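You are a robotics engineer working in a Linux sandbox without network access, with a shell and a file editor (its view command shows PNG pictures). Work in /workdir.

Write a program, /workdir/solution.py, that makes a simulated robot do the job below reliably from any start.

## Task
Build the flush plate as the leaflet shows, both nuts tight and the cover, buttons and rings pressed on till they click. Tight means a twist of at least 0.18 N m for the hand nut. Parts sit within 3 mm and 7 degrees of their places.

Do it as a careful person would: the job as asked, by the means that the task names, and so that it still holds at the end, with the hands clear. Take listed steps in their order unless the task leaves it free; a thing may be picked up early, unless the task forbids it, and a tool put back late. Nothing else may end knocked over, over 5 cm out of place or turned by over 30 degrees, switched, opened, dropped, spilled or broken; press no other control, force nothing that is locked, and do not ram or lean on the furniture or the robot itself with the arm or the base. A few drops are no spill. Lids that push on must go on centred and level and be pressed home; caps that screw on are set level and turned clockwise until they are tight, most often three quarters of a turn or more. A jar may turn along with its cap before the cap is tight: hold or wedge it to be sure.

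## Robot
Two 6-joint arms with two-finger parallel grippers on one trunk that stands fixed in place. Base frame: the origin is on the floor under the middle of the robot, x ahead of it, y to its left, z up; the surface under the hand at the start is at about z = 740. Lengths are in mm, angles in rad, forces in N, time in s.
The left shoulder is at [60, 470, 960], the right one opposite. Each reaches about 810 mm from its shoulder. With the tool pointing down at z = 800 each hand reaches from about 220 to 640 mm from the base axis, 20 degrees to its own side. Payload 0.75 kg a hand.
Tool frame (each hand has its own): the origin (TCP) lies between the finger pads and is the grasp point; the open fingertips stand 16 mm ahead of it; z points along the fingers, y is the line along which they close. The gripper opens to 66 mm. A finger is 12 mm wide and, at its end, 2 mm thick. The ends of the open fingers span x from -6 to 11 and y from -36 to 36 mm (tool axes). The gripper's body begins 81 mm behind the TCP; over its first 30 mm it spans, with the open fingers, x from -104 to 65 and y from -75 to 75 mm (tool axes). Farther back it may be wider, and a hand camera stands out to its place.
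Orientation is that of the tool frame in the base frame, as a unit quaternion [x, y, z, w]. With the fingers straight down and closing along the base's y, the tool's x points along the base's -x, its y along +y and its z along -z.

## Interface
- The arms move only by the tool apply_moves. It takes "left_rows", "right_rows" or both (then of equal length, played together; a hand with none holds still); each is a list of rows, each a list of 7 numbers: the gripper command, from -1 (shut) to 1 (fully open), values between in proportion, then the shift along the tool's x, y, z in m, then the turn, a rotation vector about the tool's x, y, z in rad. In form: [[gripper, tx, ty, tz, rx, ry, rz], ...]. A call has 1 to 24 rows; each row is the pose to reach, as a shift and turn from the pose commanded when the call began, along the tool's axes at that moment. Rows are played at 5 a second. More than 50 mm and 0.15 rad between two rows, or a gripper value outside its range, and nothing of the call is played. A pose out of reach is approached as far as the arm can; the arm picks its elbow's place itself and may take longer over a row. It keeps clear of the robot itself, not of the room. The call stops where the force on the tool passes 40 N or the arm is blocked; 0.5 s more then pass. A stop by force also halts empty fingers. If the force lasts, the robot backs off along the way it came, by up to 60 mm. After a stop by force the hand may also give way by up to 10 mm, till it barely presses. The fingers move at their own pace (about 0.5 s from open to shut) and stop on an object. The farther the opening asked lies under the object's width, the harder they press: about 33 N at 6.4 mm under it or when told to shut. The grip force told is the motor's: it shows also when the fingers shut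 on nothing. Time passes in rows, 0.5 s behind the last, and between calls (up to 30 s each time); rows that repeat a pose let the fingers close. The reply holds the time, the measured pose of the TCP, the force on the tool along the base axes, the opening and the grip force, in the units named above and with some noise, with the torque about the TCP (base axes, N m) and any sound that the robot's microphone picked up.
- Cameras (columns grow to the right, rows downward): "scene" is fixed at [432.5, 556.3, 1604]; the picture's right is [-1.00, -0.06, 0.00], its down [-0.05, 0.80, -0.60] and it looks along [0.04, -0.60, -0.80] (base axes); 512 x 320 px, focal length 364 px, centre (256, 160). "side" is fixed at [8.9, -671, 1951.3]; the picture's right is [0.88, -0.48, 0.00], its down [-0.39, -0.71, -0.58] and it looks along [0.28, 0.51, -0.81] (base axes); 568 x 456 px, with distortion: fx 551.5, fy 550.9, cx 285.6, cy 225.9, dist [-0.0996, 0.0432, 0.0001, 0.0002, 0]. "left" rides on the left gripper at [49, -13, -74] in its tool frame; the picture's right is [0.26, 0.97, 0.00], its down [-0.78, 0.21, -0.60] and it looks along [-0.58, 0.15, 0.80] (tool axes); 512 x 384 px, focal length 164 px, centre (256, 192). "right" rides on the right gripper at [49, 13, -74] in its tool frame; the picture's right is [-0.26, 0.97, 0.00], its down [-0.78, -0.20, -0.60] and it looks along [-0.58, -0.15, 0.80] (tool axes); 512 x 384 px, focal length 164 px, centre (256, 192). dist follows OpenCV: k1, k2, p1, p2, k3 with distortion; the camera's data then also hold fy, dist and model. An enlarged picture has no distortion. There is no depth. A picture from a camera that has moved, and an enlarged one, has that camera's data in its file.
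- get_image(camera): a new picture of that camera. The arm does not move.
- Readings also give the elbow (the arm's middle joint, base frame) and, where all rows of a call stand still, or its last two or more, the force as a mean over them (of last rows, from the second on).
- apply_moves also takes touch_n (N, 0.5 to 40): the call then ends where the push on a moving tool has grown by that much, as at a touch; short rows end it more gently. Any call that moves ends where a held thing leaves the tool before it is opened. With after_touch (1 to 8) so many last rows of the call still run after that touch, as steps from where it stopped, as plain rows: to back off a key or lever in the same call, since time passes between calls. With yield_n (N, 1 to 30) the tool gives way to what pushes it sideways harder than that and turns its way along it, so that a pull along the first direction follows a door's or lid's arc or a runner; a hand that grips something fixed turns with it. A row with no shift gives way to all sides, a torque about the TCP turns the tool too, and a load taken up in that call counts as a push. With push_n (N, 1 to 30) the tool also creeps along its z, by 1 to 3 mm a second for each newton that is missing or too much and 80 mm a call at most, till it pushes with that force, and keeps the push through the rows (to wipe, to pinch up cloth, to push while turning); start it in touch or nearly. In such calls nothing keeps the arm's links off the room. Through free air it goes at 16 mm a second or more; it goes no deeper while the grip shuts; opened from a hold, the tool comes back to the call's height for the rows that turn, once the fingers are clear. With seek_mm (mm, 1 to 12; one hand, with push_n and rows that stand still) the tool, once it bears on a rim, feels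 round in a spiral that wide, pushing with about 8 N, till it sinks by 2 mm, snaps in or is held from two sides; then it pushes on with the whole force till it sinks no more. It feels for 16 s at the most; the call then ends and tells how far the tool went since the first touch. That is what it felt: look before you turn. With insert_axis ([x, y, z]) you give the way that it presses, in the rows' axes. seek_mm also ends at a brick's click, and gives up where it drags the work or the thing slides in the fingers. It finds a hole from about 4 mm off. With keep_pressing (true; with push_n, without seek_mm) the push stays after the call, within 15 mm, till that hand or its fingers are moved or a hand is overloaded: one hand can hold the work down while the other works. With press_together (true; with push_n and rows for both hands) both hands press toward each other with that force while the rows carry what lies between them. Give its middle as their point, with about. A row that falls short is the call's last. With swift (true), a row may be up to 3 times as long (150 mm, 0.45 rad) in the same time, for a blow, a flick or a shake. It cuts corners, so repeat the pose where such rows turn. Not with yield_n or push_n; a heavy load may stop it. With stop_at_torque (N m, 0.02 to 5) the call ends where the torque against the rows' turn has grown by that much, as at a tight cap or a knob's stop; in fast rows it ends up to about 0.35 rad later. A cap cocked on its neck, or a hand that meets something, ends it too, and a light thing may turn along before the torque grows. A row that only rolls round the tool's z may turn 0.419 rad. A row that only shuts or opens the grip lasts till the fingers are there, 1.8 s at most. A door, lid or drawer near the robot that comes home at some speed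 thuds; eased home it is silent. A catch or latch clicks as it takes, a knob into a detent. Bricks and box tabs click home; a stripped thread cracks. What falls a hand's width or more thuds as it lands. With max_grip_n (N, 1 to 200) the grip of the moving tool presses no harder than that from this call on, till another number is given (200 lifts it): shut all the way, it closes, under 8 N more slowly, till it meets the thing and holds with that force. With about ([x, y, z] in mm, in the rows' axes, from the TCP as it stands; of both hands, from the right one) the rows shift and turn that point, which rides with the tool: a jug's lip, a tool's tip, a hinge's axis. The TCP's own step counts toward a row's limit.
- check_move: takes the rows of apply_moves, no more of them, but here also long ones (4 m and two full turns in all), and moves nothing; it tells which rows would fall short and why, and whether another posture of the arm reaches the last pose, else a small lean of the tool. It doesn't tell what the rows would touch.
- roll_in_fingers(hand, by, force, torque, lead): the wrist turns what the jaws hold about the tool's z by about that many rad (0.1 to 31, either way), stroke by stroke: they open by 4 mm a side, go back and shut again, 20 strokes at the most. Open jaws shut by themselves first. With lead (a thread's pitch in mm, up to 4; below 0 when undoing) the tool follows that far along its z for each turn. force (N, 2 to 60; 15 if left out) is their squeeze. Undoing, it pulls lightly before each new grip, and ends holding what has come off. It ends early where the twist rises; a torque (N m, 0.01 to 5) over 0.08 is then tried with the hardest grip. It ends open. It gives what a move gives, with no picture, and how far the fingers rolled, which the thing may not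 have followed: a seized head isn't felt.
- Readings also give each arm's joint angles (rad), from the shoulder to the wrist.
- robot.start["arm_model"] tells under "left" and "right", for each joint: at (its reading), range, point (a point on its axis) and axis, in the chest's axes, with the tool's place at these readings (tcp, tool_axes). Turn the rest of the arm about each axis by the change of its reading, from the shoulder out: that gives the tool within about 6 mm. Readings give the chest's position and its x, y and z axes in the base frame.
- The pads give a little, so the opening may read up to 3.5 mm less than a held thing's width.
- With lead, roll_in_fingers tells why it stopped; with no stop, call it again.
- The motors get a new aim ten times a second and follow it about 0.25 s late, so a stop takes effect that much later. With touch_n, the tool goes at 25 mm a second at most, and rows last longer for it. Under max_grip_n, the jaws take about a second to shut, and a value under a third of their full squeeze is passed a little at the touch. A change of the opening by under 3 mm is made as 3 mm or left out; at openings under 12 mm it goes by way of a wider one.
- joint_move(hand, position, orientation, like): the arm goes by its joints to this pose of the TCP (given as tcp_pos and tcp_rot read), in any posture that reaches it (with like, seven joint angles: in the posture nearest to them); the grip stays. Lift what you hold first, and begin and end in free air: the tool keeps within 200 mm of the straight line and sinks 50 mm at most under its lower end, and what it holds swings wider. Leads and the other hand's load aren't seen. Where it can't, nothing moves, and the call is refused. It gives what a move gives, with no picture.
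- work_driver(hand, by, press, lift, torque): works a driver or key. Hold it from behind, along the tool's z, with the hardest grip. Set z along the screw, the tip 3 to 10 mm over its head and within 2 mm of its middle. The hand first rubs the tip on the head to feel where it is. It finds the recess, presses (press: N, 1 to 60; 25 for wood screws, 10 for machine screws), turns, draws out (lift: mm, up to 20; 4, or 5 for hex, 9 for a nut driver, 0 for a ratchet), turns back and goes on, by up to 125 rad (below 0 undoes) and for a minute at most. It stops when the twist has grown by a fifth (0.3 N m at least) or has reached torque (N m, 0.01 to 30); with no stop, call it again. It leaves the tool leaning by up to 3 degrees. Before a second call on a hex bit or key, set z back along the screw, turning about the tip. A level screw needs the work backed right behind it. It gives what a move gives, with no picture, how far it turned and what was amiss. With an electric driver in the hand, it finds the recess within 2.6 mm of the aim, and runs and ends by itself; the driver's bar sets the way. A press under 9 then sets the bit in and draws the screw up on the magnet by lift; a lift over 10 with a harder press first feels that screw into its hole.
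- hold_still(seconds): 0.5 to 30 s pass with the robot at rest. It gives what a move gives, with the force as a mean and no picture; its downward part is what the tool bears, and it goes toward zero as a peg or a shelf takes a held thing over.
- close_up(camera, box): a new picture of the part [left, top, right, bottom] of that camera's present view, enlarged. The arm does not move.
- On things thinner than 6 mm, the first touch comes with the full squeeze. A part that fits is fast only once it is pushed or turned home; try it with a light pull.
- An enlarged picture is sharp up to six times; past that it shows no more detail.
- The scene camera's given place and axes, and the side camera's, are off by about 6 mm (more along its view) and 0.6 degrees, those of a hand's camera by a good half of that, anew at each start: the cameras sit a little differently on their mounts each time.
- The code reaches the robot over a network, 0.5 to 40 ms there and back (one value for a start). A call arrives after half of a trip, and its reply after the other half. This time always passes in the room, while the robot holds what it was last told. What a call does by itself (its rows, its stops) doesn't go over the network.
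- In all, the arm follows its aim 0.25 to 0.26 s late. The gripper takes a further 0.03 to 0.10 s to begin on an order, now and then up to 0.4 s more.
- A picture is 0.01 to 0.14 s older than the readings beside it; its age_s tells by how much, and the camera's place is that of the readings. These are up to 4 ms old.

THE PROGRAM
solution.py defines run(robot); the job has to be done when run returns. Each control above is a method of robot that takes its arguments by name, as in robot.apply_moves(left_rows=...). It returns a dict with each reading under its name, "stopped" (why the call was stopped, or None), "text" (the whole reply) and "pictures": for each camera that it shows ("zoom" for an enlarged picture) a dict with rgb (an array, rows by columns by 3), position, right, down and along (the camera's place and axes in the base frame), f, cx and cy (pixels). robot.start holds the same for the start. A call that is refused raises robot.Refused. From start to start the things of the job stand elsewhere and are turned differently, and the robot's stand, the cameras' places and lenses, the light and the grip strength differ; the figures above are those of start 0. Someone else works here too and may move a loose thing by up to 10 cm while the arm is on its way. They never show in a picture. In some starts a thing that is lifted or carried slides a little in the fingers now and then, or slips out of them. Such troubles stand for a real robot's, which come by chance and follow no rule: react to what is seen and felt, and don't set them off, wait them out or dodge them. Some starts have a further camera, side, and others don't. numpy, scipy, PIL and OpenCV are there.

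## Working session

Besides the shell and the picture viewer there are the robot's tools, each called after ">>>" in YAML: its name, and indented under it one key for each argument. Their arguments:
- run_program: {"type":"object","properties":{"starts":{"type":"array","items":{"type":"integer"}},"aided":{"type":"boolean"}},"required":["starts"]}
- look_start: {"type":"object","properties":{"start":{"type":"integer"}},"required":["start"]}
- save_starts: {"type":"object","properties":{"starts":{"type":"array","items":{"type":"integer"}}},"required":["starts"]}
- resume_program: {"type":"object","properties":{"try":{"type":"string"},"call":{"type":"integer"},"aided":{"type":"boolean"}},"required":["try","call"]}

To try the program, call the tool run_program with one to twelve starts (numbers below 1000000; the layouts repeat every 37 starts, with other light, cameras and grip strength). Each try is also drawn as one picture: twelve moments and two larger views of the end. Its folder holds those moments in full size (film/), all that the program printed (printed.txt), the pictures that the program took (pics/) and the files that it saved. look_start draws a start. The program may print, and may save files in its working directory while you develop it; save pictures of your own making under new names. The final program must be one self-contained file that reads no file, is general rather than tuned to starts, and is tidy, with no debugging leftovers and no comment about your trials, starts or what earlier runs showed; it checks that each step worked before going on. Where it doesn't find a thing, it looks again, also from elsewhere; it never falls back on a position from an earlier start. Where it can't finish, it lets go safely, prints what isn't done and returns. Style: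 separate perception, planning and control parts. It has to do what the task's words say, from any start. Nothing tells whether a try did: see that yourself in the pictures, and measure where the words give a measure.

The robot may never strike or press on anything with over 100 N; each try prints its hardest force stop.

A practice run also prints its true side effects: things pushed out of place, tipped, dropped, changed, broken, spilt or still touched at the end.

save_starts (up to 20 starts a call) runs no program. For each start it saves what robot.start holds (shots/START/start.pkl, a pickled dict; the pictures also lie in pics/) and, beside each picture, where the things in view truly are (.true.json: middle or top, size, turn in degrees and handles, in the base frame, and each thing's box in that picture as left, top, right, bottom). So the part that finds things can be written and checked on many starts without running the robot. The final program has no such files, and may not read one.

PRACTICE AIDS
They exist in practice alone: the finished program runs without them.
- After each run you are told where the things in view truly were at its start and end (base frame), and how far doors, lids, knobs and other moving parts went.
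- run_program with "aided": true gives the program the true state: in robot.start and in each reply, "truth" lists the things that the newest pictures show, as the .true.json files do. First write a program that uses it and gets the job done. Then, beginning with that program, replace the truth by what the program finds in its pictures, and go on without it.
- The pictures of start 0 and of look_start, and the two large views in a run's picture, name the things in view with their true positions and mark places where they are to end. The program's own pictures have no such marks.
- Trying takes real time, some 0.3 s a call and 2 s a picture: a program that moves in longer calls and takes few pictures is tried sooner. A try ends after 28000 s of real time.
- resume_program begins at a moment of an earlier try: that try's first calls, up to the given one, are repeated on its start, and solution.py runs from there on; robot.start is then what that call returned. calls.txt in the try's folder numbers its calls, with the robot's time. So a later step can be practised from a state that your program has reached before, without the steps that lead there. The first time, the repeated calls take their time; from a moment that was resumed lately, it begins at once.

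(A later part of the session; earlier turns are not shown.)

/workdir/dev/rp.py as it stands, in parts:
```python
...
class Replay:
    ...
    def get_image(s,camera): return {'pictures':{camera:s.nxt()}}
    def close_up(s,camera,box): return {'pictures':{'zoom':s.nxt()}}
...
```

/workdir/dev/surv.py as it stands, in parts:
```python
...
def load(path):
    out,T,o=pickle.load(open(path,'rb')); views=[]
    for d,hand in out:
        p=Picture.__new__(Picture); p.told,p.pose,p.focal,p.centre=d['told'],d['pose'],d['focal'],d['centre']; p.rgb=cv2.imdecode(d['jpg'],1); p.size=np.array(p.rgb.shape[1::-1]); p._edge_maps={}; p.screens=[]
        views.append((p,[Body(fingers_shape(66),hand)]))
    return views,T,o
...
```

View /tmp/s.png

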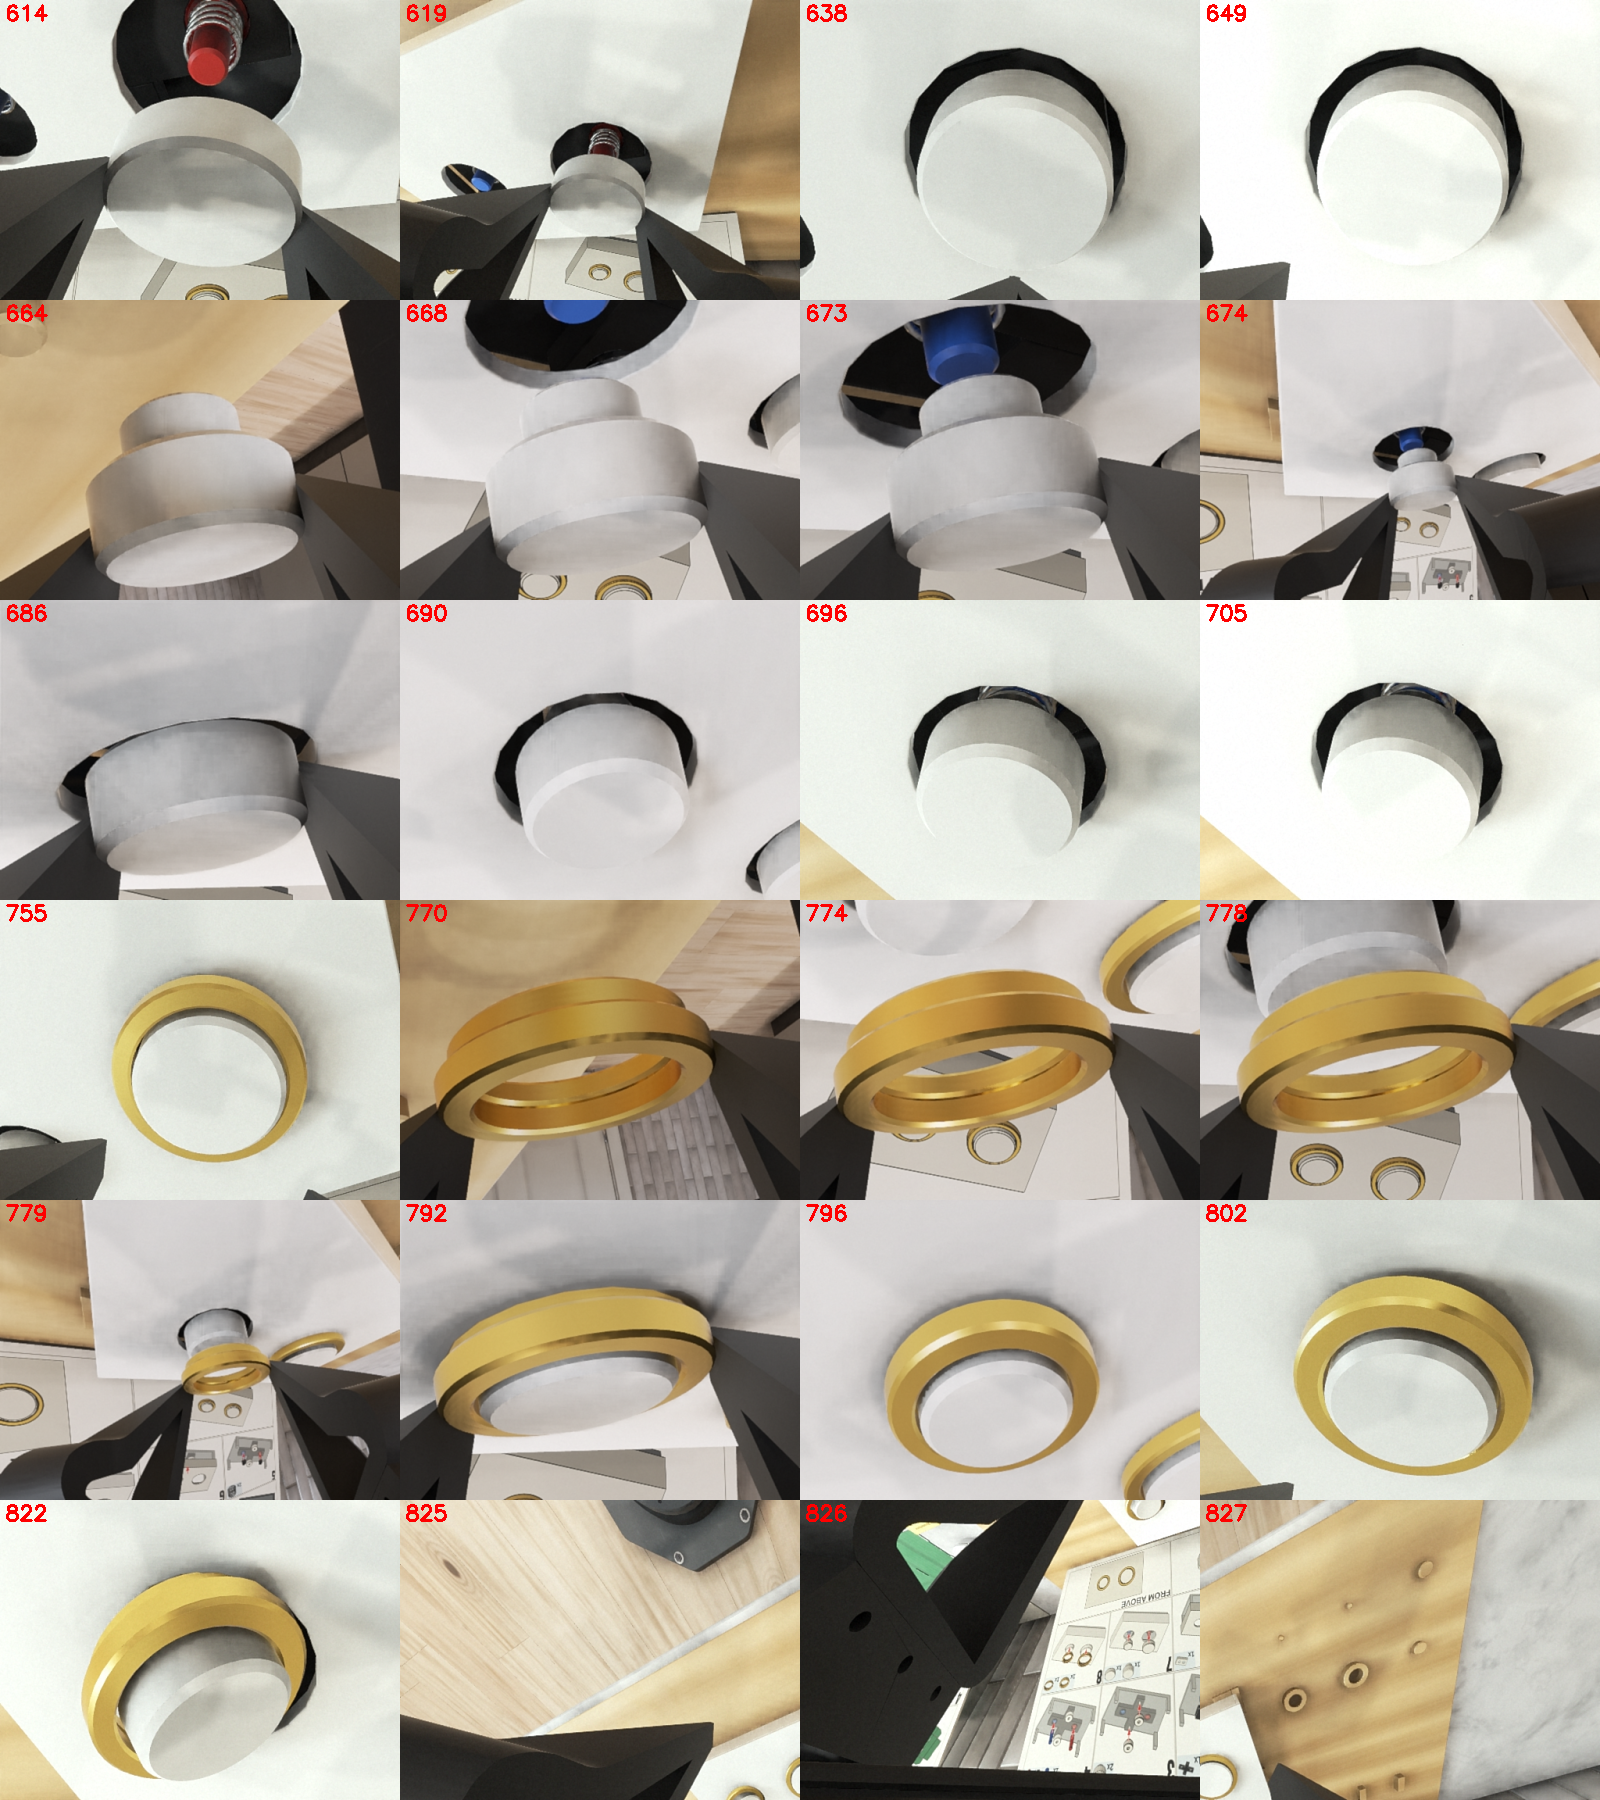

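```bash
cd /workdir && sed -n 750,792p runs/064_start555026/calls.txt | tr '\n' ';'; echo; cat dev/job.py | head -150; cat dev/stub.py; cat dev/rp.py
```

```text
750 1089.6 s apply_moves;751 1090.5 s apply_moves;752 1091.5 s apply_moves;753 1092.4 s apply_moves;754 1093.3 s apply_moves;755 1094.3 s apply_moves;756 1095.4 s apply_moves;757 1096.5 s apply_moves;758 1097.7 s apply_moves;759 1098.8 s apply_moves;760 1099.9 s apply_moves;761 1101.0 s apply_moves;762 1102.2 s apply_moves;763 1103.3 s apply_moves;764 1104.4 s apply_moves;765 1106.3 s apply_moves;766 1107.6 s apply_moves;767 1107.7 s get_image;768 1107.7 s close_up;769 1111.1 s apply_moves;770 1111.1 s get_image;771 1111.2 s close_up;772 1111.2 s close_up;773 1111.2 s close_up;774 1111.2 s close_up;775 1114.0 s apply_moves;776 1114.0 s get_image;777 1114.0 s close_up;778 1114.0 s close_up;779 1114.1 s close_up;780 1114.1 s close_up;781 1117.0 s apply_moves;782 1117.0 s get_image;783 1117.0 s close_up;784 1117.1 s close_up;785 1117.1 s close_up;786 1117.1 s close_up;787 1119.7 s apply_moves;788 1119.7 s get_image;789 1119.7 s close_up;790 1119.7 s close_up;791 1119.8 s close_up;792 1119.8 s close_up;
"""dev wrappers: prints, pictures, truth"""
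from harness import *
import functools,traceback
B=Builder
NOW={'show':True}
def say(s,*a): print('[%d]'%s.robot.n,*a)
def tell(s,p,at=None):
    if not hasattr(s.robot,'last_truth') or getattr(s,'o',None) is None: return
    c=[t for t in s.robot.last_truth if t['name']==TRUTH.get(p.name,p.name)]; at=p.seat[:3,3] if at is None else at
    if c:
        t=min(c,key=lambda t:norm(t['centre']-s.o-at)); print('     truth',p.name,t['centre']-s.o,'yaw',t['yaw'],'tilt',t['tilt'],np.array(t['foot_top_z'])-749)
def show(s,a,pic,tag,extra=()):
    if not NOW['show']: return
    im=draw(pic,s.scene.things()+s.scene.hand(a)+list(extra),scale=1.5 if pic.size[0]<700 else 1,spacing=6,im=None if pic.size[0]>=700 else None) if 0 else draw(pic,s.scene.things()+s.scene.hand(a)+list(extra),scale=2 if pic.size[0]<700 else 1,spacing=6)
    cv2.imwrite('v%04d_%s.jpg'%(s.robot.n,tag),im[...,::-1])
def wrapm(cls,name):
    def deco(f):
        orig=getattr(cls,name)
        setattr(cls,name,lambda s,*a,**k:f(orig,s,*a,**k))
    return deco
@wrapm(Arm,'_read')
def _(o,s,r):
    o(s,r)
    if r.get('stopped'): print('   STOP',r['stopped'],'F',s.force,'T',r[s.side+'_ft_torque'])
    if r.get('heard'): print('   HEARD',repr(r['heard']))
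@wrapm(Scene,'locate')
def _(o,s,a,pics,close=False):
    MS.clear(); o(s,a,pics,close); NOW['pics']=pics; m=max(MS,key=lambda m:m.share)
    if m.share<.5 or norm(m.step[:3])>3 or close: print('      locate',a.side,m.step*MR,'share %.2f n %d'%(m.share,m.count),'tries',len(MS))
    MS.clear()
MS=[]
@wrapm(Match,'__init__')
def _(o,s,*a,**k):
    o(s,*a,**k); MS.append(s); del MS[:-12]; s.count=0
@wrapm(Scene,'match_part')
def _(o,s,pics,p,*r,**k):
    m=o(s,pics,p,*r,**k); NOW['m']=m; return m
@wrapm(Scene,'match_load')
def _(o,s,*r,**k):
    m=o(s,*r,**k); NOW['m']=m; return m
@wrapm(Scene,'locate_by_load')
def _(o,s,a,pics):
    o(s,a,pics); m=MS[-1]; print('      watch',m.step*MR,'share %.2f n %d'%(m.share,m.count),'sd',np.sqrt(np.diag(m.cov_after))*MR)
    if NOW['show']: cv2.imwrite('v%04d_watch.jpg'%a.robot.n,draw(pics[0],s.things()+s.hand(a),scale=2,spacing=6)[...,::-1])
    return m
@wrapm(Scene,'search')
def _(o,s,pics,kind,toppled=False,*r,**k):
    t=time.process_time(); f=o(s,pics,kind,toppled,*r,**k)
    print('    search',[n for n,v in KINDS.items() if v is kind][0],'toppled' if toppled else '','%.1fs'%(time.process_time()-t),' | '.join('%.2f %s t%.0f'%(e,np.round(p[:3,3]).astype(int),np.degrees(tilt_of(p))) for e,p in f[:3])); return f
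@wrapm(Part,'lose')
def _(o,s,*r): print('   LOSE',s.name); o(s,*r)
@wrapm(B,'see_part')
def _(o,s,a,p,*r,**k):
    try: return o(s,a,p,*r,**k)
    finally:
        m=NOW['m']; say(s,'  part',p.name,m.step*MR,'share %.2f n %d'%(m.share,m.count),None if p.pose is None else p.pose[:3,3]); show(s,a,NOW['pics'][1],'part')
        if p.pose is not None: tell(s,p,p.pose[:3,3])
@wrapm(B,'see_load')
def _(o,s,a,*r,**k):
    o(s,a,*r,**k); m=NOW['m']; A=np.kron(np.eye(2),a.pose[:3,:3]); P=a.pose@a.hold
    say(s,'  held',A.T@m.step*MR,'share %.2f n %d'%(m.share,m.count),'at',P[:3,3],'axis',P[:2,2]*1e3,'gap',a.gap); show(s,a,m.pictures[0],'held')
    if a.load.kind is COVER: print('     believed',put(P,Z*18.5)); tell(s,a.load); print('     plate',[np.array(t['centre'])-s.o for t in getattr(s.robot,'last_truth',[]) if t['name']=='back plate'])
@wrapm(B,'line_up')
def _(o,s,a,g,pt,*r,**k):
    n=s.robot.n; o(s,a,g,pt,*r,**k); h,e=a.miss(g,pt); say(s,'    up %d h %.1f'%(s.robot.n-n,h),e*MR)
@wrapm(B,'lower')
def _(o,s,a,g,pt,*r,**k):
    n=s.robot.n; h=o(s,a,g,pt,*r,**k); say(s,'    low %d h %.1f'%(s.robot.n-n,h),a.miss(raised(g,h),pt)[1]*MR,'Fz',a.force[2]); return h
@wrapm(Arm,'rub')
def _(o,s,g,pt,w,*r,**k):
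    x=o(s,g,pt,w,*r,**k); print('        rub',w,'h %.1f'%s.miss(g,pt)[0],'Fz',s.force[2]); return x
@wrapm(B,'take')
def _(o,s,p,m):
    say(s,'TAKE',p.name,m.arm.side,'tilt',round(np.degrees(np.arccos(-m.take[2,2]))),'w',m.grip.width,'cost %.1f'%m.cost,'from',p.pose[:3,3],'to',m.place[:3,3]); o(s,p,m)
@wrapm(B,'stroke')
def _(o,s,a,tools,back,tw):
    r=o(s,a,tools,back,tw); c=[c for c in s.robot.calls[-4:] if 'stop_at_torque' in c[1]][-1][2]
    say(s,'    stroke %.2f'%r[0],r[1],'gap',c[a.side+'_finger_gap'],'Tz',c[a.side+'_ft_torque'][2],'Fz',c[a.side+'_force'][2],'back',a.miss(back[0],PINCH)[0].round(1)); return r
@wrapm(B,'tighten')
def _(o,s,n):
    dump(s,'tighten '+n.name); say(s,'TIGHTEN',n.name)
    if NOW.get('skip'): return
    o(s,n)
@wrapm(B,'press')
def _(o,s,p): say(s,'PRESS',p.name); o(s,p)
@wrapm(B,'coax')
def _(o,s,p): say(s,'COAX',p.name,p.pose[:3,3],'axis',p.pose[:2,2]*1e3); o(s,p)
@wrapm(Arm,'fix_aim')
def _(o,s):
    p=s.pose; o(s); print('   fix_aim',s.side,s.aim_known,step_between(p,s.pose)*MR)
@wrapm(B,'survey')
def _(o,s,*a):
    say(s,'SURVEY',*a); pics=o(s,*a)
    if pics and NOW['show']: sheet([draw(p,s.scene.things(),scale=1,spacing=8) for p in pics],'v%04d_survey.jpg'%s.robot.n,cols=3,w=640,h=480)
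    return pics
@wrapm(B,'look_closer')
def _(o,s,*a):
    say(s,'CLOSER',*a); pics=o(s,*a)
    if NOW['show']: sheet([draw(p,s.scene.things(),scale=1,spacing=8) for p in pics],'v%04d_closer.jpg'%s.robot.n,cols=3,w=512,h=384)
    return pics
@wrapm(Scene,'evidence')
def _(o,s,pics,kind,pose,bodies):
    r=o(s,pics,kind,pose,bodies)
    if NOW.get('insp'): print('    evidence',[n for n,v in KINDS.items() if v is kind][0],pose[:3,3],'%.2f'%(r[0] or -1),r[1][:3,3])
    return r
@wrapm(B,'inspect')
def _(o,s,parts):
    if parts[0].kind is BRACE and s.scene.parts[7].seated: return True
    dump(s,'inspect'); say(s,'INSPECT'); NOW['insp']=1; r=o(s,parts); NOW['insp']=0; return r
@wrapm(Arm,'follow')
def _(o,s,postures,*r,**k):
    drops=NOW.get('drops',{})
    if s.load and drops.get(s.load.name) and len(postures)>8 and k.get('rest')==1:
        drops[s.load.name]-=1; rng=NOW['rng']; n=int(len(postures)*rng.uniform(.15,.85)); postures=list(postures)
        o(s,postures[:n]); print('   DROP',s.load.name,(s.pose@s.hold)[:3,3]); s.opening=min(66,s.gap+14); o(s,postures[n:n+2]); s.set_gap(0); s.stopped='dropped'
        return False
    return o(s,postures,*r,**k)
@wrapm(B,'fit')
def _(o,s,p):
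    if p.seated: return
    if NOW.get('until')==p.name: raise KeyboardInterrupt
    dump(s,'fit '+p.name); say(s,'FIT',p.name,'cpu %.0f'%time.process_time(),time.strftime('%H:%M:%S'),'clock',s.robot.calls[-1][2].get('clock'))
    if not NOW.get('goon'): return o(s,p)
    try: o(s,p)
    except Lost as e: print('Not done (going on):',e)
def byname(s): return {p.name:p for p in s.scene.parts}
def go(robot,run=None,ck=None,first=None,**opt):
    NOW.update(opt); NOW['rng']=np.random.default_rng(int(abs(robot.start['left_tcp_pos'][0]*10))+opt.get('seed',0)); out=sys.stdout; sys.stdout=open('o.txt','w',buffering=1)
    if run:
        s=restore(robot,run,ck); s.get_bearings=lambda:None; B.get_bearings=lambda s:None; del s.get_bearings
    else:
        s=B(Log(robot)); s.o=origin(robot.start['truth']) if robot.start.get('truth') else None
    try:
        if first: first(s)
        s.build()
    except KeyboardInterrupt: pass
    except Exception: traceback.print_exc(file=sys.stdout); traceback.print_exc(file=out)
    s.robot.save(); sys.stdout.flush(); sys.stdout=out
    print(''.join(l[:90].strip()+'; ' for l in open('o.txt') if any(k in l for k in ('Not done','is built'))),'calls',s.robot.n,'MB',__import__('resource').getrusage(0).ru_maxrss//1024)
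def from_truth(s,T,parts):
    T=list(T)
    for p in parts:
        c=[t for t in T if t['name']==TRUTH.get(p.name,p.name)]
        if p.pose is not None: c.sort(key=lambda t:norm(t['centre'][:2]-s.o[:2]-p.pose[:2,3]))
        if not c: print('no truth for',p.name); continue
        t=c[0]; T.remove(t)
        p.pose=level(t['centre'][0]-s.o[0],t['centre'][1]-s.o[1],t['foot_top_z'][0]-749,0 if p.kind.round else np.radians(t['yaw']+90))
import sys,os; sys.path.insert(0,'/workdir/dev')
from job import *
def run(robot):
    n=int(os.getcwd().split('start')[-1])
    drops={}.get(n,{})
    go(robot,drops=drops)
"""offline replay of the pictures of a self-contained run"""
from harness import *
import re
def files(run): return {int(os.path.basename(f)[:-5].split('_')[0]):f for f in glob.glob('/workdir/runs/%s/pics/*.json'%run) if 'true' not in f and not os.path.basename(f).startswith('000')}
def data(f): return dict(json.load(open(f)),rgb=cv2.imread(f[:-5]+'.png')[...,::-1])
class Replay:
    Refused=Trouble
    def __init__(s,run):
        s.F=files(run); s.start=shot(int(run.split('start')[1]))[0]; s.n=0
    def nxt(s): s.n=min(k for k in s.F if k>s.n); return data(s.F[s.n])
    def side(s): return re.search('_(left|right|zoom).json',s.F[min(k for k in s.F if k>s.n)]).group(1)
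    def get_image(s,camera): return {'pictures':{camera:s.nxt()}}
    def close_up(s,camera,box): return {'pictures':{'zoom':s.nxt()}}
def survey(s):
    R=s.robot; pics=[]
    for k in range(8):
        a=s.arms[R.side()=='right']; p=a.mosaic(); s.scene.locate(a,[p]); pics.append(s.scene.prepare(a,p))
    return pics
def begin(run):
    s=Builder(Replay(run)); s.get_bearings(); return s,survey(s)
```

```bash
cd /workdir && cat src/f_arm.py; grep -n "def plan_press" -A42 src/e_plan.py; grep -n "RING\|BUTTON" src/b_model.py
```

```text
# ======================================================================================
# Control
# ======================================================================================

class Trouble(Exception):
    """A step did not work, but may work when it is tried again."""


class Lost(Exception):
    """The job cannot be finished."""


class Arm:
    """One arm with its hand and camera. Poses are true poses of the tool in the work frame."""

    STEP = np.array([0.5, 0.5, 0.8, 1.2, 1.2, 1.5]) / 1000  # the least turn that is worth an order
    STIFFNESS = np.array([43, 265, 227, 78, 37, 10.4]) * 1000  # N mm per rad
    OPEN = 66.0

    def __init__(self, robot, side):
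        self.robot, self.side, start = robot, side, robot.start
        model, chest = start['arm_model'][side], np.round(np.array(start['chest position']) / 5) * 5
        self.link = Linkage(model, chest)
        tool = self.link.forward(self.link.inverse(frame(model['tcp'] + chest, np.transpose(model['tool_axes']))))
        self.blank = Picture(start['pictures'][side])
        self.told_mount = inv(tool) @ self.blank.told
        self.clicked, self.wood, self.opening = False, None, self.OPEN
        self._read(start)
        self._guess_aim(1)
        self.calibration, self.load, self.hold, self.parked = None, None, None, False

    def _read(self, reply):
        side = self.side
        told = frame(reply[side + '_tcp_pos'], Rotation.from_quat(reply[side + '_tcp_rot']).as_matrix())
        self.angles = [float(angle) for angle in reply[side + '_joint angles']]
        self.q = self.link.fuse(told, self.angles)
        self.force, self.gap = np.array(reply[side + '_force']), reply[side + '_finger_gap']
        self.stopped, self.fell_short = reply.get('stopped'), any('out of reach' in key for key in reply)
        self.clicked |= 'snap' in (reply.get('heard') or '')

    def _guess_aim(self, borne):
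        """Takes the arm to be ordered to where it stands, with a share of its weight borne by the motors."""
        self.order, self.slack = self.q - borne * self.sag(self.q), (1 - borne) * self.sag(self.q)
        self.aim, self.aim_known = self.link.forward(self.order), False

    @property
    def pose(self):
        return self.calibration.tool(self.q)

    def sag(self, q):
        """How far each joint gives under the arm's weight."""
        return np.array([0, 0.043 * self.link.overhang(q), 7.6, 0, 1, 0]) / 1000

    def play(self, q):
        """How far each joint's order leads before it moves."""
        return np.array([2, 3.2 + 0.0246 * self.link.overhang(q), 3.5, 2, 1.5, 2.5]) / 1000

    def fix_aim(self):
        """Rows count from the pose last ordered, which the start and a stop leave unknown. This orders
        the arm outright to where it stands, in free air."""
        self._guess_aim(1)
        with suppress(self.robot.Refused):
            self._read(self.robot.joint_move(hand=self.side, position=self.aim[:3, 3].tolist(), like=self.angles,
                                             orientation=Rotation.from_matrix(self.aim[:3, :3]).as_quat().tolist()))
            self.aim_known = not self.stopped

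    def send(self, orders, **options):
        """Plays joint orders, a row each or more. Tells whether they ran to their end."""
        orders = np.clip(orders, self.link.low + 0.01, self.link.high - 0.01)
        poses, last, grip = [], self.aim, min(1, 2 * self.opening / self.OPEN - 1)
        for order in orders:
            step = step_between(last, self.link.forward(order))
            count = int(max(norm(step[:3]) / 48, norm(step[3:]) / 0.145)) + 1
            poses += [nudged(last, step * (k + 1) / count) for k in range(count)]
            last = poses[-1]
        for first in range(0, len(poses), 24):
            steps = [inv(self.aim) @ pose for pose in poses[first:first + 24]]
            rows = [[float(v) for v in (grip, *step[:3, 3] / 1000, *turn_of(step[:3, :3]))] for step in steps]
            self._read(self.robot.apply_moves(**{self.side + '_rows': rows}, **options))
            self.aim, self.order = poses[first + len(rows) - 1], orders[-1]
            if self.stopped:
                self._guess_aim(0.6)
                return False
        return True

    def follow(self, postures, rest=0, opening=None, afresh=True, push=0.0, **options):
        """Goes through joint postures, and takes up each joint's play where it turns round.

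        With an opening, the fingers move first. With a push, they press down on what they hold.
        Unless it starts afresh, the orders keep what they lead the joints by."""
        start, first, play, orders = self.q, self.order + self.sag(self.q), self.play(self.q), []
        if afresh:
            self.slack = np.clip(first - start, -play, play)
            first = start + self.slack
        if opening is not None:
            self.opening, orders = opening, [self.order]
        at, order, slack = start, first + self.lean(-push * Z, PINCH), self.slack
        for posture in postures:
            moves = np.abs(posture - at) > self.STEP
            taut = np.where(moves, np.sign(posture - at) * self.play(posture), slack)
            order = order + moves * (posture - at) + taut - slack
            at, slack = np.where(moves, posture, at), taut
            orders.append(order - self.sag(at))
        if not self.send(orders + orders[-1:] * rest, **options):
            return False
        felt = np.clip(self.slack + (self.order + self.sag(at) - first) - (self.q - start), -play, play)
        self.slack = np.where(np.abs(at - start) > 0.015, slack, felt)
        return True

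    def postures(self, goals, pace):
        """Postures along straight lines through the goals, about `pace` mm apart."""
        last, postures = self.pose, []
        for goal in goals:
            step = step_between(last, goal)
            count = int(max(norm(step[:3]), 300 * norm(step[3:])) / pace) + 1
            postures += [self.calibration.joints(nudged(last, step * (k + 1) / count), 1) for k in range(count)]
            last = goal
        return postures

    def go(self, *goals, pace=28, **options):
        return self.follow(self.postures(goals, pace), **options)

    def set_gap(self, opening, **options):
        self.opening = min(opening, self.OPEN)
        self.send([self.order] * 3, **options)

    def miss(self, goal, point=np.zeros(3)):
        """How far a point of the tool is above its goal, and the step that it would still be off
        if the shoulder alone, the least precise joint, took it to that height."""
        pose = self.pose
        at, error = put(pose, point), np.r_[put(goal, point) - put(pose, point), step_between(pose, goal)[3:]]
        arc = self.jacobian(at)[:, 1]
        return -error[2], error - arc * error[2] / arc[2]

    def jacobian(self, at):
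        base = self.calibration.base
        true = self.q + self.calibration.values[4:10]
        return np.kron(np.eye(2), base[:3, :3]) @ self.link.jacobian(true, put(inv(base), at))

    def trim(self, goal, point, drop=0.0, gain=0.8, onward=0.0):
        """Corrects part of what the tool is off its goal, and lowers it along the shoulder's arc.
        The other joints also make up for a goal that sinks onward."""
        error, jacobian = self.miss(goal, point)[1], self.jacobian(put(self.pose, point))
        posture = self.calibration.joints(goal, 1)
        if self.fell_short or norm(error[:3]) > 30 or ((posture < self.link.low) | (posture > self.link.high)).any():
            raise Trouble('the %s arm cannot reach its goal' % self.side)
        ahead = self.miss(raised(goal, -onward), point)[1] - error
        error[3:] -= np.clip(error[3:], (-0.008, -0.008, 0), (0.008, 0.008, 0))
        change = np.linalg.solve(jacobian, gain * error + ahead)
        change[1] -= drop / jacobian[2, 1]
        if drop >= 0 and -0.012 < change[1] < 0:
            change[1] = 0
        return self.follow([self.q + change / 2, self.q + change], afresh=False)

    def lean(self, force, point):
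        """What the orders must lead by for a point of the tool to exert a force."""
        return force @ self.jacobian(put(self.pose, point))[:3] / self.STIFFNESS

    def bear(self, postures, push, point, drag=0.0):
        """Goes through postures while a point of the tool pushes down, and perhaps drags sideways."""
        self.slack = self.play(self.q) * (0, 1, 0, 0, 0, 0)
        lead = self.slack - self.sag(self.q) + self.lean(drag - np.outer(push, Z), point)
        return self.send(list(np.array(postures) + lead))

    def ease(self):
        """Takes off any push, and stays where it is."""
        self.bear([self.q] * 2, 0, PINCH)

    def rub(self, goal, point, width):
        """Slides a point of the tool in a spiral round its goal, under a light push."""
        jacobian = self.jacobian(put(goal, point))
        across = unit(jacobian[:3, 0])  # the waist is soft, so friction takes more of this way
        rows, offsets = 18, []
        for k in range(rows):
            radius = width * min(1, (k + 2) / (rows - 4))
            offsets.append(np.cross(across, Z) * radius * np.cos(k) + across * (radius + 2.5) * np.sin(k))
        middle = self.calibration.joints(goal)
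        return self.bear([middle + np.linalg.solve(jacobian, np.r_[offset, 0, 0, 0])
                          for offset in [0 * Z, *offsets, 0 * Z, 0 * Z]], 3, point)

    def snap(self, around=None):
        """A picture of the hand camera, or an enlarged one that holds the given points."""
        if around is None:
            return self._placed(self.robot.get_image(camera=self.side)['pictures'][self.side])
        wide = self.blank
        wide.pose = self.calibration.camera(self.q)
        pixels = np.clip(wide.project(around)[0], 0, wide.size)
        half = wide.size / 2 * np.clip(((np.ptp(pixels, axis=0) + 12) / wide.size).max(), 1 / 6, 0.9)
        middle = np.clip((pixels.min(0) + pixels.max(0)) / 2, half, wide.size - half)
        return self._placed(self._enlarged(middle - half, middle + half))

    def mosaic(self):
        """The camera's whole view, put together from its enlarged quarters at one exposure."""
        whole, half = self.snap().rgb, self.blank.size // 2
        tiles = {(i, j): self._enlarged(half * (i, j), half * (i + 1, j + 1)) for i in (0, 1) for j in (0, 1)}
        for (i, j), tile in tiles.items():
            quarter = whole[j * half[1]:(j + 1) * half[1], i * half[0]:(i + 1) * half[0]]
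            tiles[i, j] = dict(tile, rgb=tile['rgb'] * (quarter.mean((0, 1)) / tile['rgb'].mean((0, 1))))
        return self._placed(dict(tiles[0, 0], rgb=np.vstack([np.hstack([tiles[i, j]['rgb'] for i in (0, 1)])
                                                             for j in (0, 1)])))

    def _enlarged(self, low, high):
        return self.robot.close_up(camera=self.side, box=[int(round(v)) for v in (*low, *high)])['pictures']['zoom']

    def _placed(self, data):
        picture = Picture(data)
        self.q = self.link.inverse(picture.told @ inv(self.told_mount))
        picture.pose = self.calibration.camera(self.q)
        return picture
272:def plan_press(arms, spot, gap, bodies):
273-    """The arm and the tool's pose with which the fingertips best press down on a spot."""
274-    best = np.inf, None, None
275-    for arm in arms:
276-        for tilt in np.radians(np.arange(5, 51, 5)):
277-            rotations = [pointing(heading, tilt) for heading in np.arange(24) * np.pi / 12]
278-            tools = [frame(spot + 3 * Z - rotation @ TIP, rotation) for rotation in rotations]
279-            cost, tool = best_tool(arm.calibration, tools, gap, bodies, force=30)
280-            if cost + 4 * tilt ** 2 < best[0]:
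281-                best = cost + 4 * tilt ** 2, arm, raised(tool, -3)
282-    return best[1:]
366:SPRING = Kind(spring_shape(), STEEL, 9, 14, 2.5, 7, (90,), reversible=True)
367:BUTTONS = [Kind(button_shape(radius), WHITE, radius, 24, 16, 17, (45, 90, 180)) for radius in (23, 17)]
368:RINGS = [Kind(ring_shape(radius), GOLD, radius, 11, 4.5, 7, (18, 180)) for radius in (29.6, 23.65)]
369:(LARGE_BUTTON, SMALL_BUTTON), (LARGE_RING, SMALL_RING) = BUTTONS, RINGS
381:        self.leeway = 1.6 if kind in RINGS else 3.0
393:        if self.kind is SPRING:  # coils show their place less exactly, but this near they must be round the rod
399:        return self.kind in RINGS and self.lines_up(pose, self.entry - 4, 0.3, 6)
429:            Part('spring on the red rod', SPRING, red, 42, 18, 18),
430:            Part('spring on the blue rod', SPRING, blue, 42, 18, 18),
432:            Part('large flush button', LARGE_BUTTON, red, 42, 33, 32),
433:            Part('small flush button', SMALL_BUTTON, blue, 42, 33, 32),
434:            Part('large trim ring', LARGE_RING, red, 56, 42, 41),
435:            Part('small trim ring', SMALL_RING, blue, 56, 42, 41)]
```

```bash
cd /workdir && cp solution.py /tmp/solution_063.py && cp solution.py dev/solution_063.py
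cat > solution.py <<'E'
import numpy as np
def run(robot):
    s=robot.start
    print({k:v for k,v in s.items() if k.startswith('left') or k in ('heard','stopped','clock')})
    r=robot.get_image(camera='left')
    r=robot.close_up(camera='left',box=[176,170,336,290])
    for t in r.get('truth',[]):
        if any(w in t['name'] for w in ('small','blue','cover','back','spring')): print(t['name'],t.get('centre'),t.get('tilt'))
E
python - <<'E'
import json
d=json.load(open('/workdir/runs/064_start555026/pics/802_zoom.json')); print(d)
E
```

```text
{'position': [494.0, 61.0, 877.9], 'right': [0.3179, 0.9398, -0.1253], 'down': [0.3603, 0.0025, 0.9328], 'along': [0.877, -0.3417, -0.3378], 'f': 701.0, 'cx': 256.0, 'cy': 550.4, 'age_s': 0.052}
```

>>> resume_program:
  try: "064_start555026"
  call: 757
  aided: true

```text
start 555026: the program ran to its end; ended at 1097 s after 2 calls; force stops 0; side effects: flush button half is still touched; flush ring half is still touched; picture: runs/065_start555026/film.png
truly, at the start (base frame, mm): cross brace middle [707.0, 305.0, 764.0], turned -90.0 degrees; red push rod middle [462.0, 41.0, 766.0], turned -118.0 degrees; return spring middle [448.0, 105.0, 756.0], turned 100.0 degrees; blue push rod middle [519.0, 234.0, 766.0], turned 66.0 degrees; return spring middle [499.0, 378.0, 756.0], turned 17.0 degrees; hand nut middle [475.0, 253.0, 757.0], turned -145.0 degrees; large flush button middle [424.0, -59.0, 761.0], turned 139.0 degrees; hand nut middle [591.0, 372.0, 757.0], turned 126.0 degrees; small flush button middle [447.0, -170.0, 761.0], turned 134.0 degrees; cover plate middle [596.0, -169.0, 767.0], turned -90.0 degrees; large trim ring middle [600.0, 261.0, 754.0], turned -115.0 degrees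; small trim ring middle [443.0, -244.0, 754.0], turned -66.0 degrees; back plate middle [572.0, 65.0, 769.0], turned -90.0 degrees; flush plate board middle [602.0, 55.0, 749.0], turned -90.0 degrees; guest soap middle [485.0, -330.0, 751.0], turned -90.0 degrees; flush plate leaflet middle [734.0, -5.0, 897.0], turned -90.0 degrees
truly, at the end (base frame, mm): cross brace middle [571.0, 68.0, 762.0], turned -90.0 degrees; red push rod middle [571.0, 110.0, 774.0], turned -99.0 degrees; return spring middle [571.0, 111.0, 774.0], turned 115.0 degrees; blue push rod middle [570.0, 26.0, 774.0], turned 35.0 degrees; hand nut middle [529.0, 68.0, 775.0], turned 168.0 degrees; large flush button middle [571.0, 110.0, 793.0], turned 170.0 degrees; hand nut middle [613.0, 68.0, 775.0], turned 86.0 degrees; small flush button middle [570.0, 26.0, 793.0], turned 43.0 degrees; cover plate middle [571.0, 68.0, 777.0], turned -90.0 degrees; large trim ring middle [571.0, 110.0, 796.0], turned -130.0 degrees; small trim ring middle [570.0, 26.0, 797.0], turned -140.0 degrees; back plate middle [571.0, 68.0, 769.0], turned -90.0 degrees; flush plate board middle [601.0, 58.0, 749.0], turned -90.0 degrees; flush plate leaflet middle [732.0, -3.0, 897.0], turned -90.0 degrees; guest soap middle [485.0, -330.0, 751.0], turned -90.0 degrees; green guest tray left front ear middle [472.0, -458.0, 741.0], turned to -0.0 degrees (shut 90.0, open 0.0)
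truly, parts that move: green guest tray left inner wall turns from 90 (shut) to 0 (open) degrees: -0 at the start, -0 to -0 on the way, -0 at the end; green guest tray left front ear turns from 90 (shut) to 0 (open) degrees: -0 at the start, -0 to -0 on the way, -0 at the end; green guest tray left wall top turns from 90 (shut) to 0 (open) degrees: -0 at the start, -0 to -0 on the way, -0 at the end
{'stopped': None, 'clock': 1096.5, 'left_tcp_pos': [572.8, 30.2, 819.9], 'left_tcp_rot': [0.257, 0.921, -0.069, 0.286], 'left_force': [3.6, -3.5, 13.0], 'left_ft_torque': [-0.36, -0.14, -0.02], 'left_finger_gap': 39.0, 'left_grip_force': 0.1, 'left_joint angles': [0.749, 0.972, 0.0, 0.92, -0.213, 0.679, 0.33], 'left_elbow': [266.0, 278.9, 1080.0], "left joints allow a turn about the tool's z of": [3.316, -2.618]}
return spring [571.0, 111.0, 774.0] 0
blue push rod [570.0, 26.0, 774.0] 0
return spring [570.0, 26.0, 774.0] 0
small flush button [570.0, 26.0, 793.0] 0
cover plate [571.0, 68.0, 777.0] 0
small trim ring [570.0, 26.0, 797.0] 0
back plate [571.0, 68.0, 769.0] 0
```

>>> resume_program:
  try: "064_start555026"
  call: 761
  aided: true

```text
start 555026: the program ran to its end; ended at 1101 s after 2 calls; force stops 0; side effects: flush button half is still touched; flush ring half is still touched; picture: runs/066_start555026/film.png
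truly, at the start (base frame, mm): cross brace middle [707.0, 305.0, 764.0], turned -90.0 degrees; red push rod middle [462.0, 41.0, 766.0], turned -118.0 degrees; return spring middle [448.0, 105.0, 756.0], turned 100.0 degrees; blue push rod middle [519.0, 234.0, 766.0], turned 66.0 degrees; return spring middle [499.0, 378.0, 756.0], turned 17.0 degrees; hand nut middle [475.0, 253.0, 757.0], turned -145.0 degrees; large flush button middle [424.0, -59.0, 761.0], turned 139.0 degrees; hand nut middle [591.0, 372.0, 757.0], turned 126.0 degrees; small flush button middle [447.0, -170.0, 761.0], turned 134.0 degrees; cover plate middle [596.0, -169.0, 767.0], turned -90.0 degrees; large trim ring middle [600.0, 261.0, 754.0], turned -115.0 degrees; small trim ring middle [443.0, -244.0, 754.0], turned -66.0 degrees; back plate middle [572.0, 65.0, 769.0], turned -90.0 degrees; flush plate board middle [602.0, 55.0, 749.0], turned -90.0 degrees; guest soap middle [485.0, -330.0, 751.0], turned -90.0 degrees; flush plate leaflet middle [734.0, -5.0, 897.0], turned -90.0 degrees
truly, at the end (base frame, mm): large flush button middle [570.0, 110.0, 793.0], turned 170.0 degrees; small flush button middle [570.0, 27.0, 793.0], turned 43.0 degrees; cover plate middle [570.0, 68.0, 777.0], turned -90.0 degrees; large trim ring middle [570.0, 110.0, 796.0], turned -130.0 degrees; small trim ring middle [570.0, 26.0, 797.0], turned -143.0 degrees; back plate middle [570.0, 68.0, 769.0], turned -90.0 degrees; flush plate board middle [601.0, 58.0, 749.0], turned -90.0 degrees; flush plate leaflet middle [732.0, -3.0, 897.0], turned -90.0 degrees; guest soap middle [485.0, -330.0, 751.0], turned -90.0 degrees; green guest tray left front ear middle [472.0, -458.0, 741.0],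 turned to -0.0 degrees (shut 90.0, open 0.0); lip balm tin middle [568.0, -330.0, 750.0], turned -90.0 degrees; hand lotion middle [655.0, -330.0, 776.0], turned -90.0 degrees; green guest tray left inner wall middle [548.0, -412.0, 741.0], turned to -0.0 degrees (shut 90.0, open 0.0); green guest tray left wall top middle [548.0, -435.0, 741.0], turned to -0.0 degrees (shut 90.0, open 0.0); green guest tray front wall middle [471.0, -585.0, 741.0], turned to -0.0 degrees (shut 90.0, open 0.0); green guest tray left outer wall middle [548.0, -458.0, 741.0], turned to 0.0 degrees (shut 90.0, open 0.0)
truly, parts that move: green guest tray left front ear turns from 90 (shut) to 0 (open) degrees: -0 at the start, -0 to -0 on the way, -0 at the end; green guest tray left inner wall turns from 90 (shut) to 0 (open) degrees: -0 at the start, -0 to -0 on the way, -0 at the end; green guest tray left wall top turns from 90 (shut) to 0 (open) degrees: -0 at the start, -0 to -0 on the way, -0 at the end; green guest tray front wall turns from 90 (shut) to 0 (open) degrees: -0 at the start, -0 to -0 on the way, -0 at the end; green guest tray left outer wall turns from 90 (shut) to 0 (open) degrees: 0 at the start, 0 to 0 on the way, 0 at the end
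{'stopped': None, 'clock': 1101.0, 'left_tcp_pos': [570.6, 32.9, 818.4], 'left_tcp_rot': [0.235, 0.93, -0.072, 0.274], 'left_force': [3.2, -2.9, 28.3], 'left_ft_torque': [-0.88, 0.02, 0.14], 'left_finger_gap': 39.7, 'left_grip_force': 1.9, 'left_joint angles': [0.747, 0.972, 0.0, 0.915, -0.202, 0.705, 0.37], 'left_elbow': [267.0, 278.9, 1080.0], "left joints allow a turn about the tool's z of": [3.316, -2.618]}
small flush button [570.0, 27.0, 793.0] 1
cover plate [570.0, 68.0, 777.0] 0
small trim ring [570.0, 26.0, 797.0] 3
back plate [570.0, 68.0, 769.0] 0
```

>>> resume_program:
  try: "064_start555026"
  call: 764
  aided: true

```text
start 555026: the program ran to its end; ended at 1104 s after 2 calls; force stops 0; side effects: flush button half is still touched; flush ring half is still touched; picture: runs/067_start555026/film.png
truly, at the start (base frame, mm): cross brace middle [707.0, 305.0, 764.0], turned -90.0 degrees; red push rod middle [462.0, 41.0, 766.0], turned -118.0 degrees; return spring middle [448.0, 105.0, 756.0], turned 100.0 degrees; blue push rod middle [519.0, 234.0, 766.0], turned 66.0 degrees; return spring middle [499.0, 378.0, 756.0], turned 17.0 degrees; hand nut middle [475.0, 253.0, 757.0], turned -145.0 degrees; large flush button middle [424.0, -59.0, 761.0], turned 139.0 degrees; hand nut middle [591.0, 372.0, 757.0], turned 126.0 degrees; small flush button middle [447.0, -170.0, 761.0], turned 134.0 degrees; cover plate middle [596.0, -169.0, 767.0], turned -90.0 degrees; large trim ring middle [600.0, 261.0, 754.0], turned -115.0 degrees; small trim ring middle [443.0, -244.0, 754.0], turned -66.0 degrees; back plate middle [572.0, 65.0, 769.0], turned -90.0 degrees; flush plate board middle [602.0, 55.0, 749.0],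 turned -90.0 degrees; guest soap middle [485.0, -330.0, 751.0], turned -90.0 degrees; flush plate leaflet middle [734.0, -5.0, 897.0], turned -90.0 degrees
truly, at the end (base frame, mm): large flush button middle [570.0, 111.0, 793.0], turned 170.0 degrees; small flush button middle [571.0, 26.0, 793.0], turned 49.0 degrees; cover plate middle [570.0, 68.0, 777.0], turned -90.0 degrees; large trim ring middle [570.0, 110.0, 796.0], turned -130.0 degrees; small trim ring middle [570.0, 26.0, 797.0], turned -137.0 degrees; back plate middle [570.0, 68.0, 769.0], turned -90.0 degrees; flush plate board middle [600.0, 58.0, 749.0], turned -90.0 degrees; flush plate leaflet middle [732.0, -3.0, 897.0], turned -90.0 degrees; guest soap middle [485.0, -330.0, 751.0], turned -90.0 degrees; green guest tray left front ear middle [472.0, -458.0, 741.0], turned to -0.0 degrees (shut 90.0, open 0.0); lip balm tin middle [568.0, -330.0, 750.0], turned -90.0 degrees; hand lotion middle [655.0, -330.0, 776.0], turned -90.0 degrees; green guest tray left inner wall middle [548.0, -412.0, 741.0], turned to -0.0 degrees (shut 90.0, open 0.0); green guest tray left wall top middle [548.0, -435.0, 741.0], turned to -0.0 degrees (shut 90.0, open 0.0); green guest tray front wall middle [471.0, -585.0, 741.0], turned to -0.0 degrees (shut 90.0, open 0.0); green guest tray left outer wall middle [548.0, -458.0, 741.0], turned to 0.0 degrees (shut 90.0, open 0.0)
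truly, parts that move: green guest tray left front ear turns from 90 (shut) to 0 (open) degrees: -0 at the start, -0 to -0 on the way, -0 at the end; green guest tray left inner wall turns from 90 (shut) to 0 (open) degrees: -0 at the start, -0 to -0 on the way, -0 at the end; green guest tray left wall top turns from 90 (shut) to 0 (open) degrees: -0 at the start, -0 to -0 on the way, -0 at the end; green guest tray front wall turns from 90 (shut) to 0 (open) degrees: -0 at the start, -0 to -0 on the way, -0 at the end; green guest tray left outer wall turns from 90 (shut) to 0 (open) degrees: 0 at the start, 0 to 0 on the way, 0 at the end
{'stopped': None, 'clock': 1104.4, 'left_tcp_pos': [572.1, 31.8, 817.2], 'left_tcp_rot': [0.258, 0.921, -0.071, 0.284], 'left_force': [2.8, -3.2, 3.9], 'left_ft_torque': [0.12, 0.19, 0.04], 'left_finger_gap': 39.0, 'left_grip_force': 0.1, 'left_joint angles': [0.745, 0.969, 0.0, 0.934, -0.206, 0.667, 0.323], 'left_elbow': [267.0, 278.9, 1081.0], "left joints allow a turn about the tool's z of": [3.316, -2.618]}
small flush button [571.0, 26.0, 793.0] 1
cover plate [570.0, 68.0, 777.0] 0
small trim ring [570.0, 26.0, 797.0] 2
back plate [570.0, 68.0, 769.0] 0
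```

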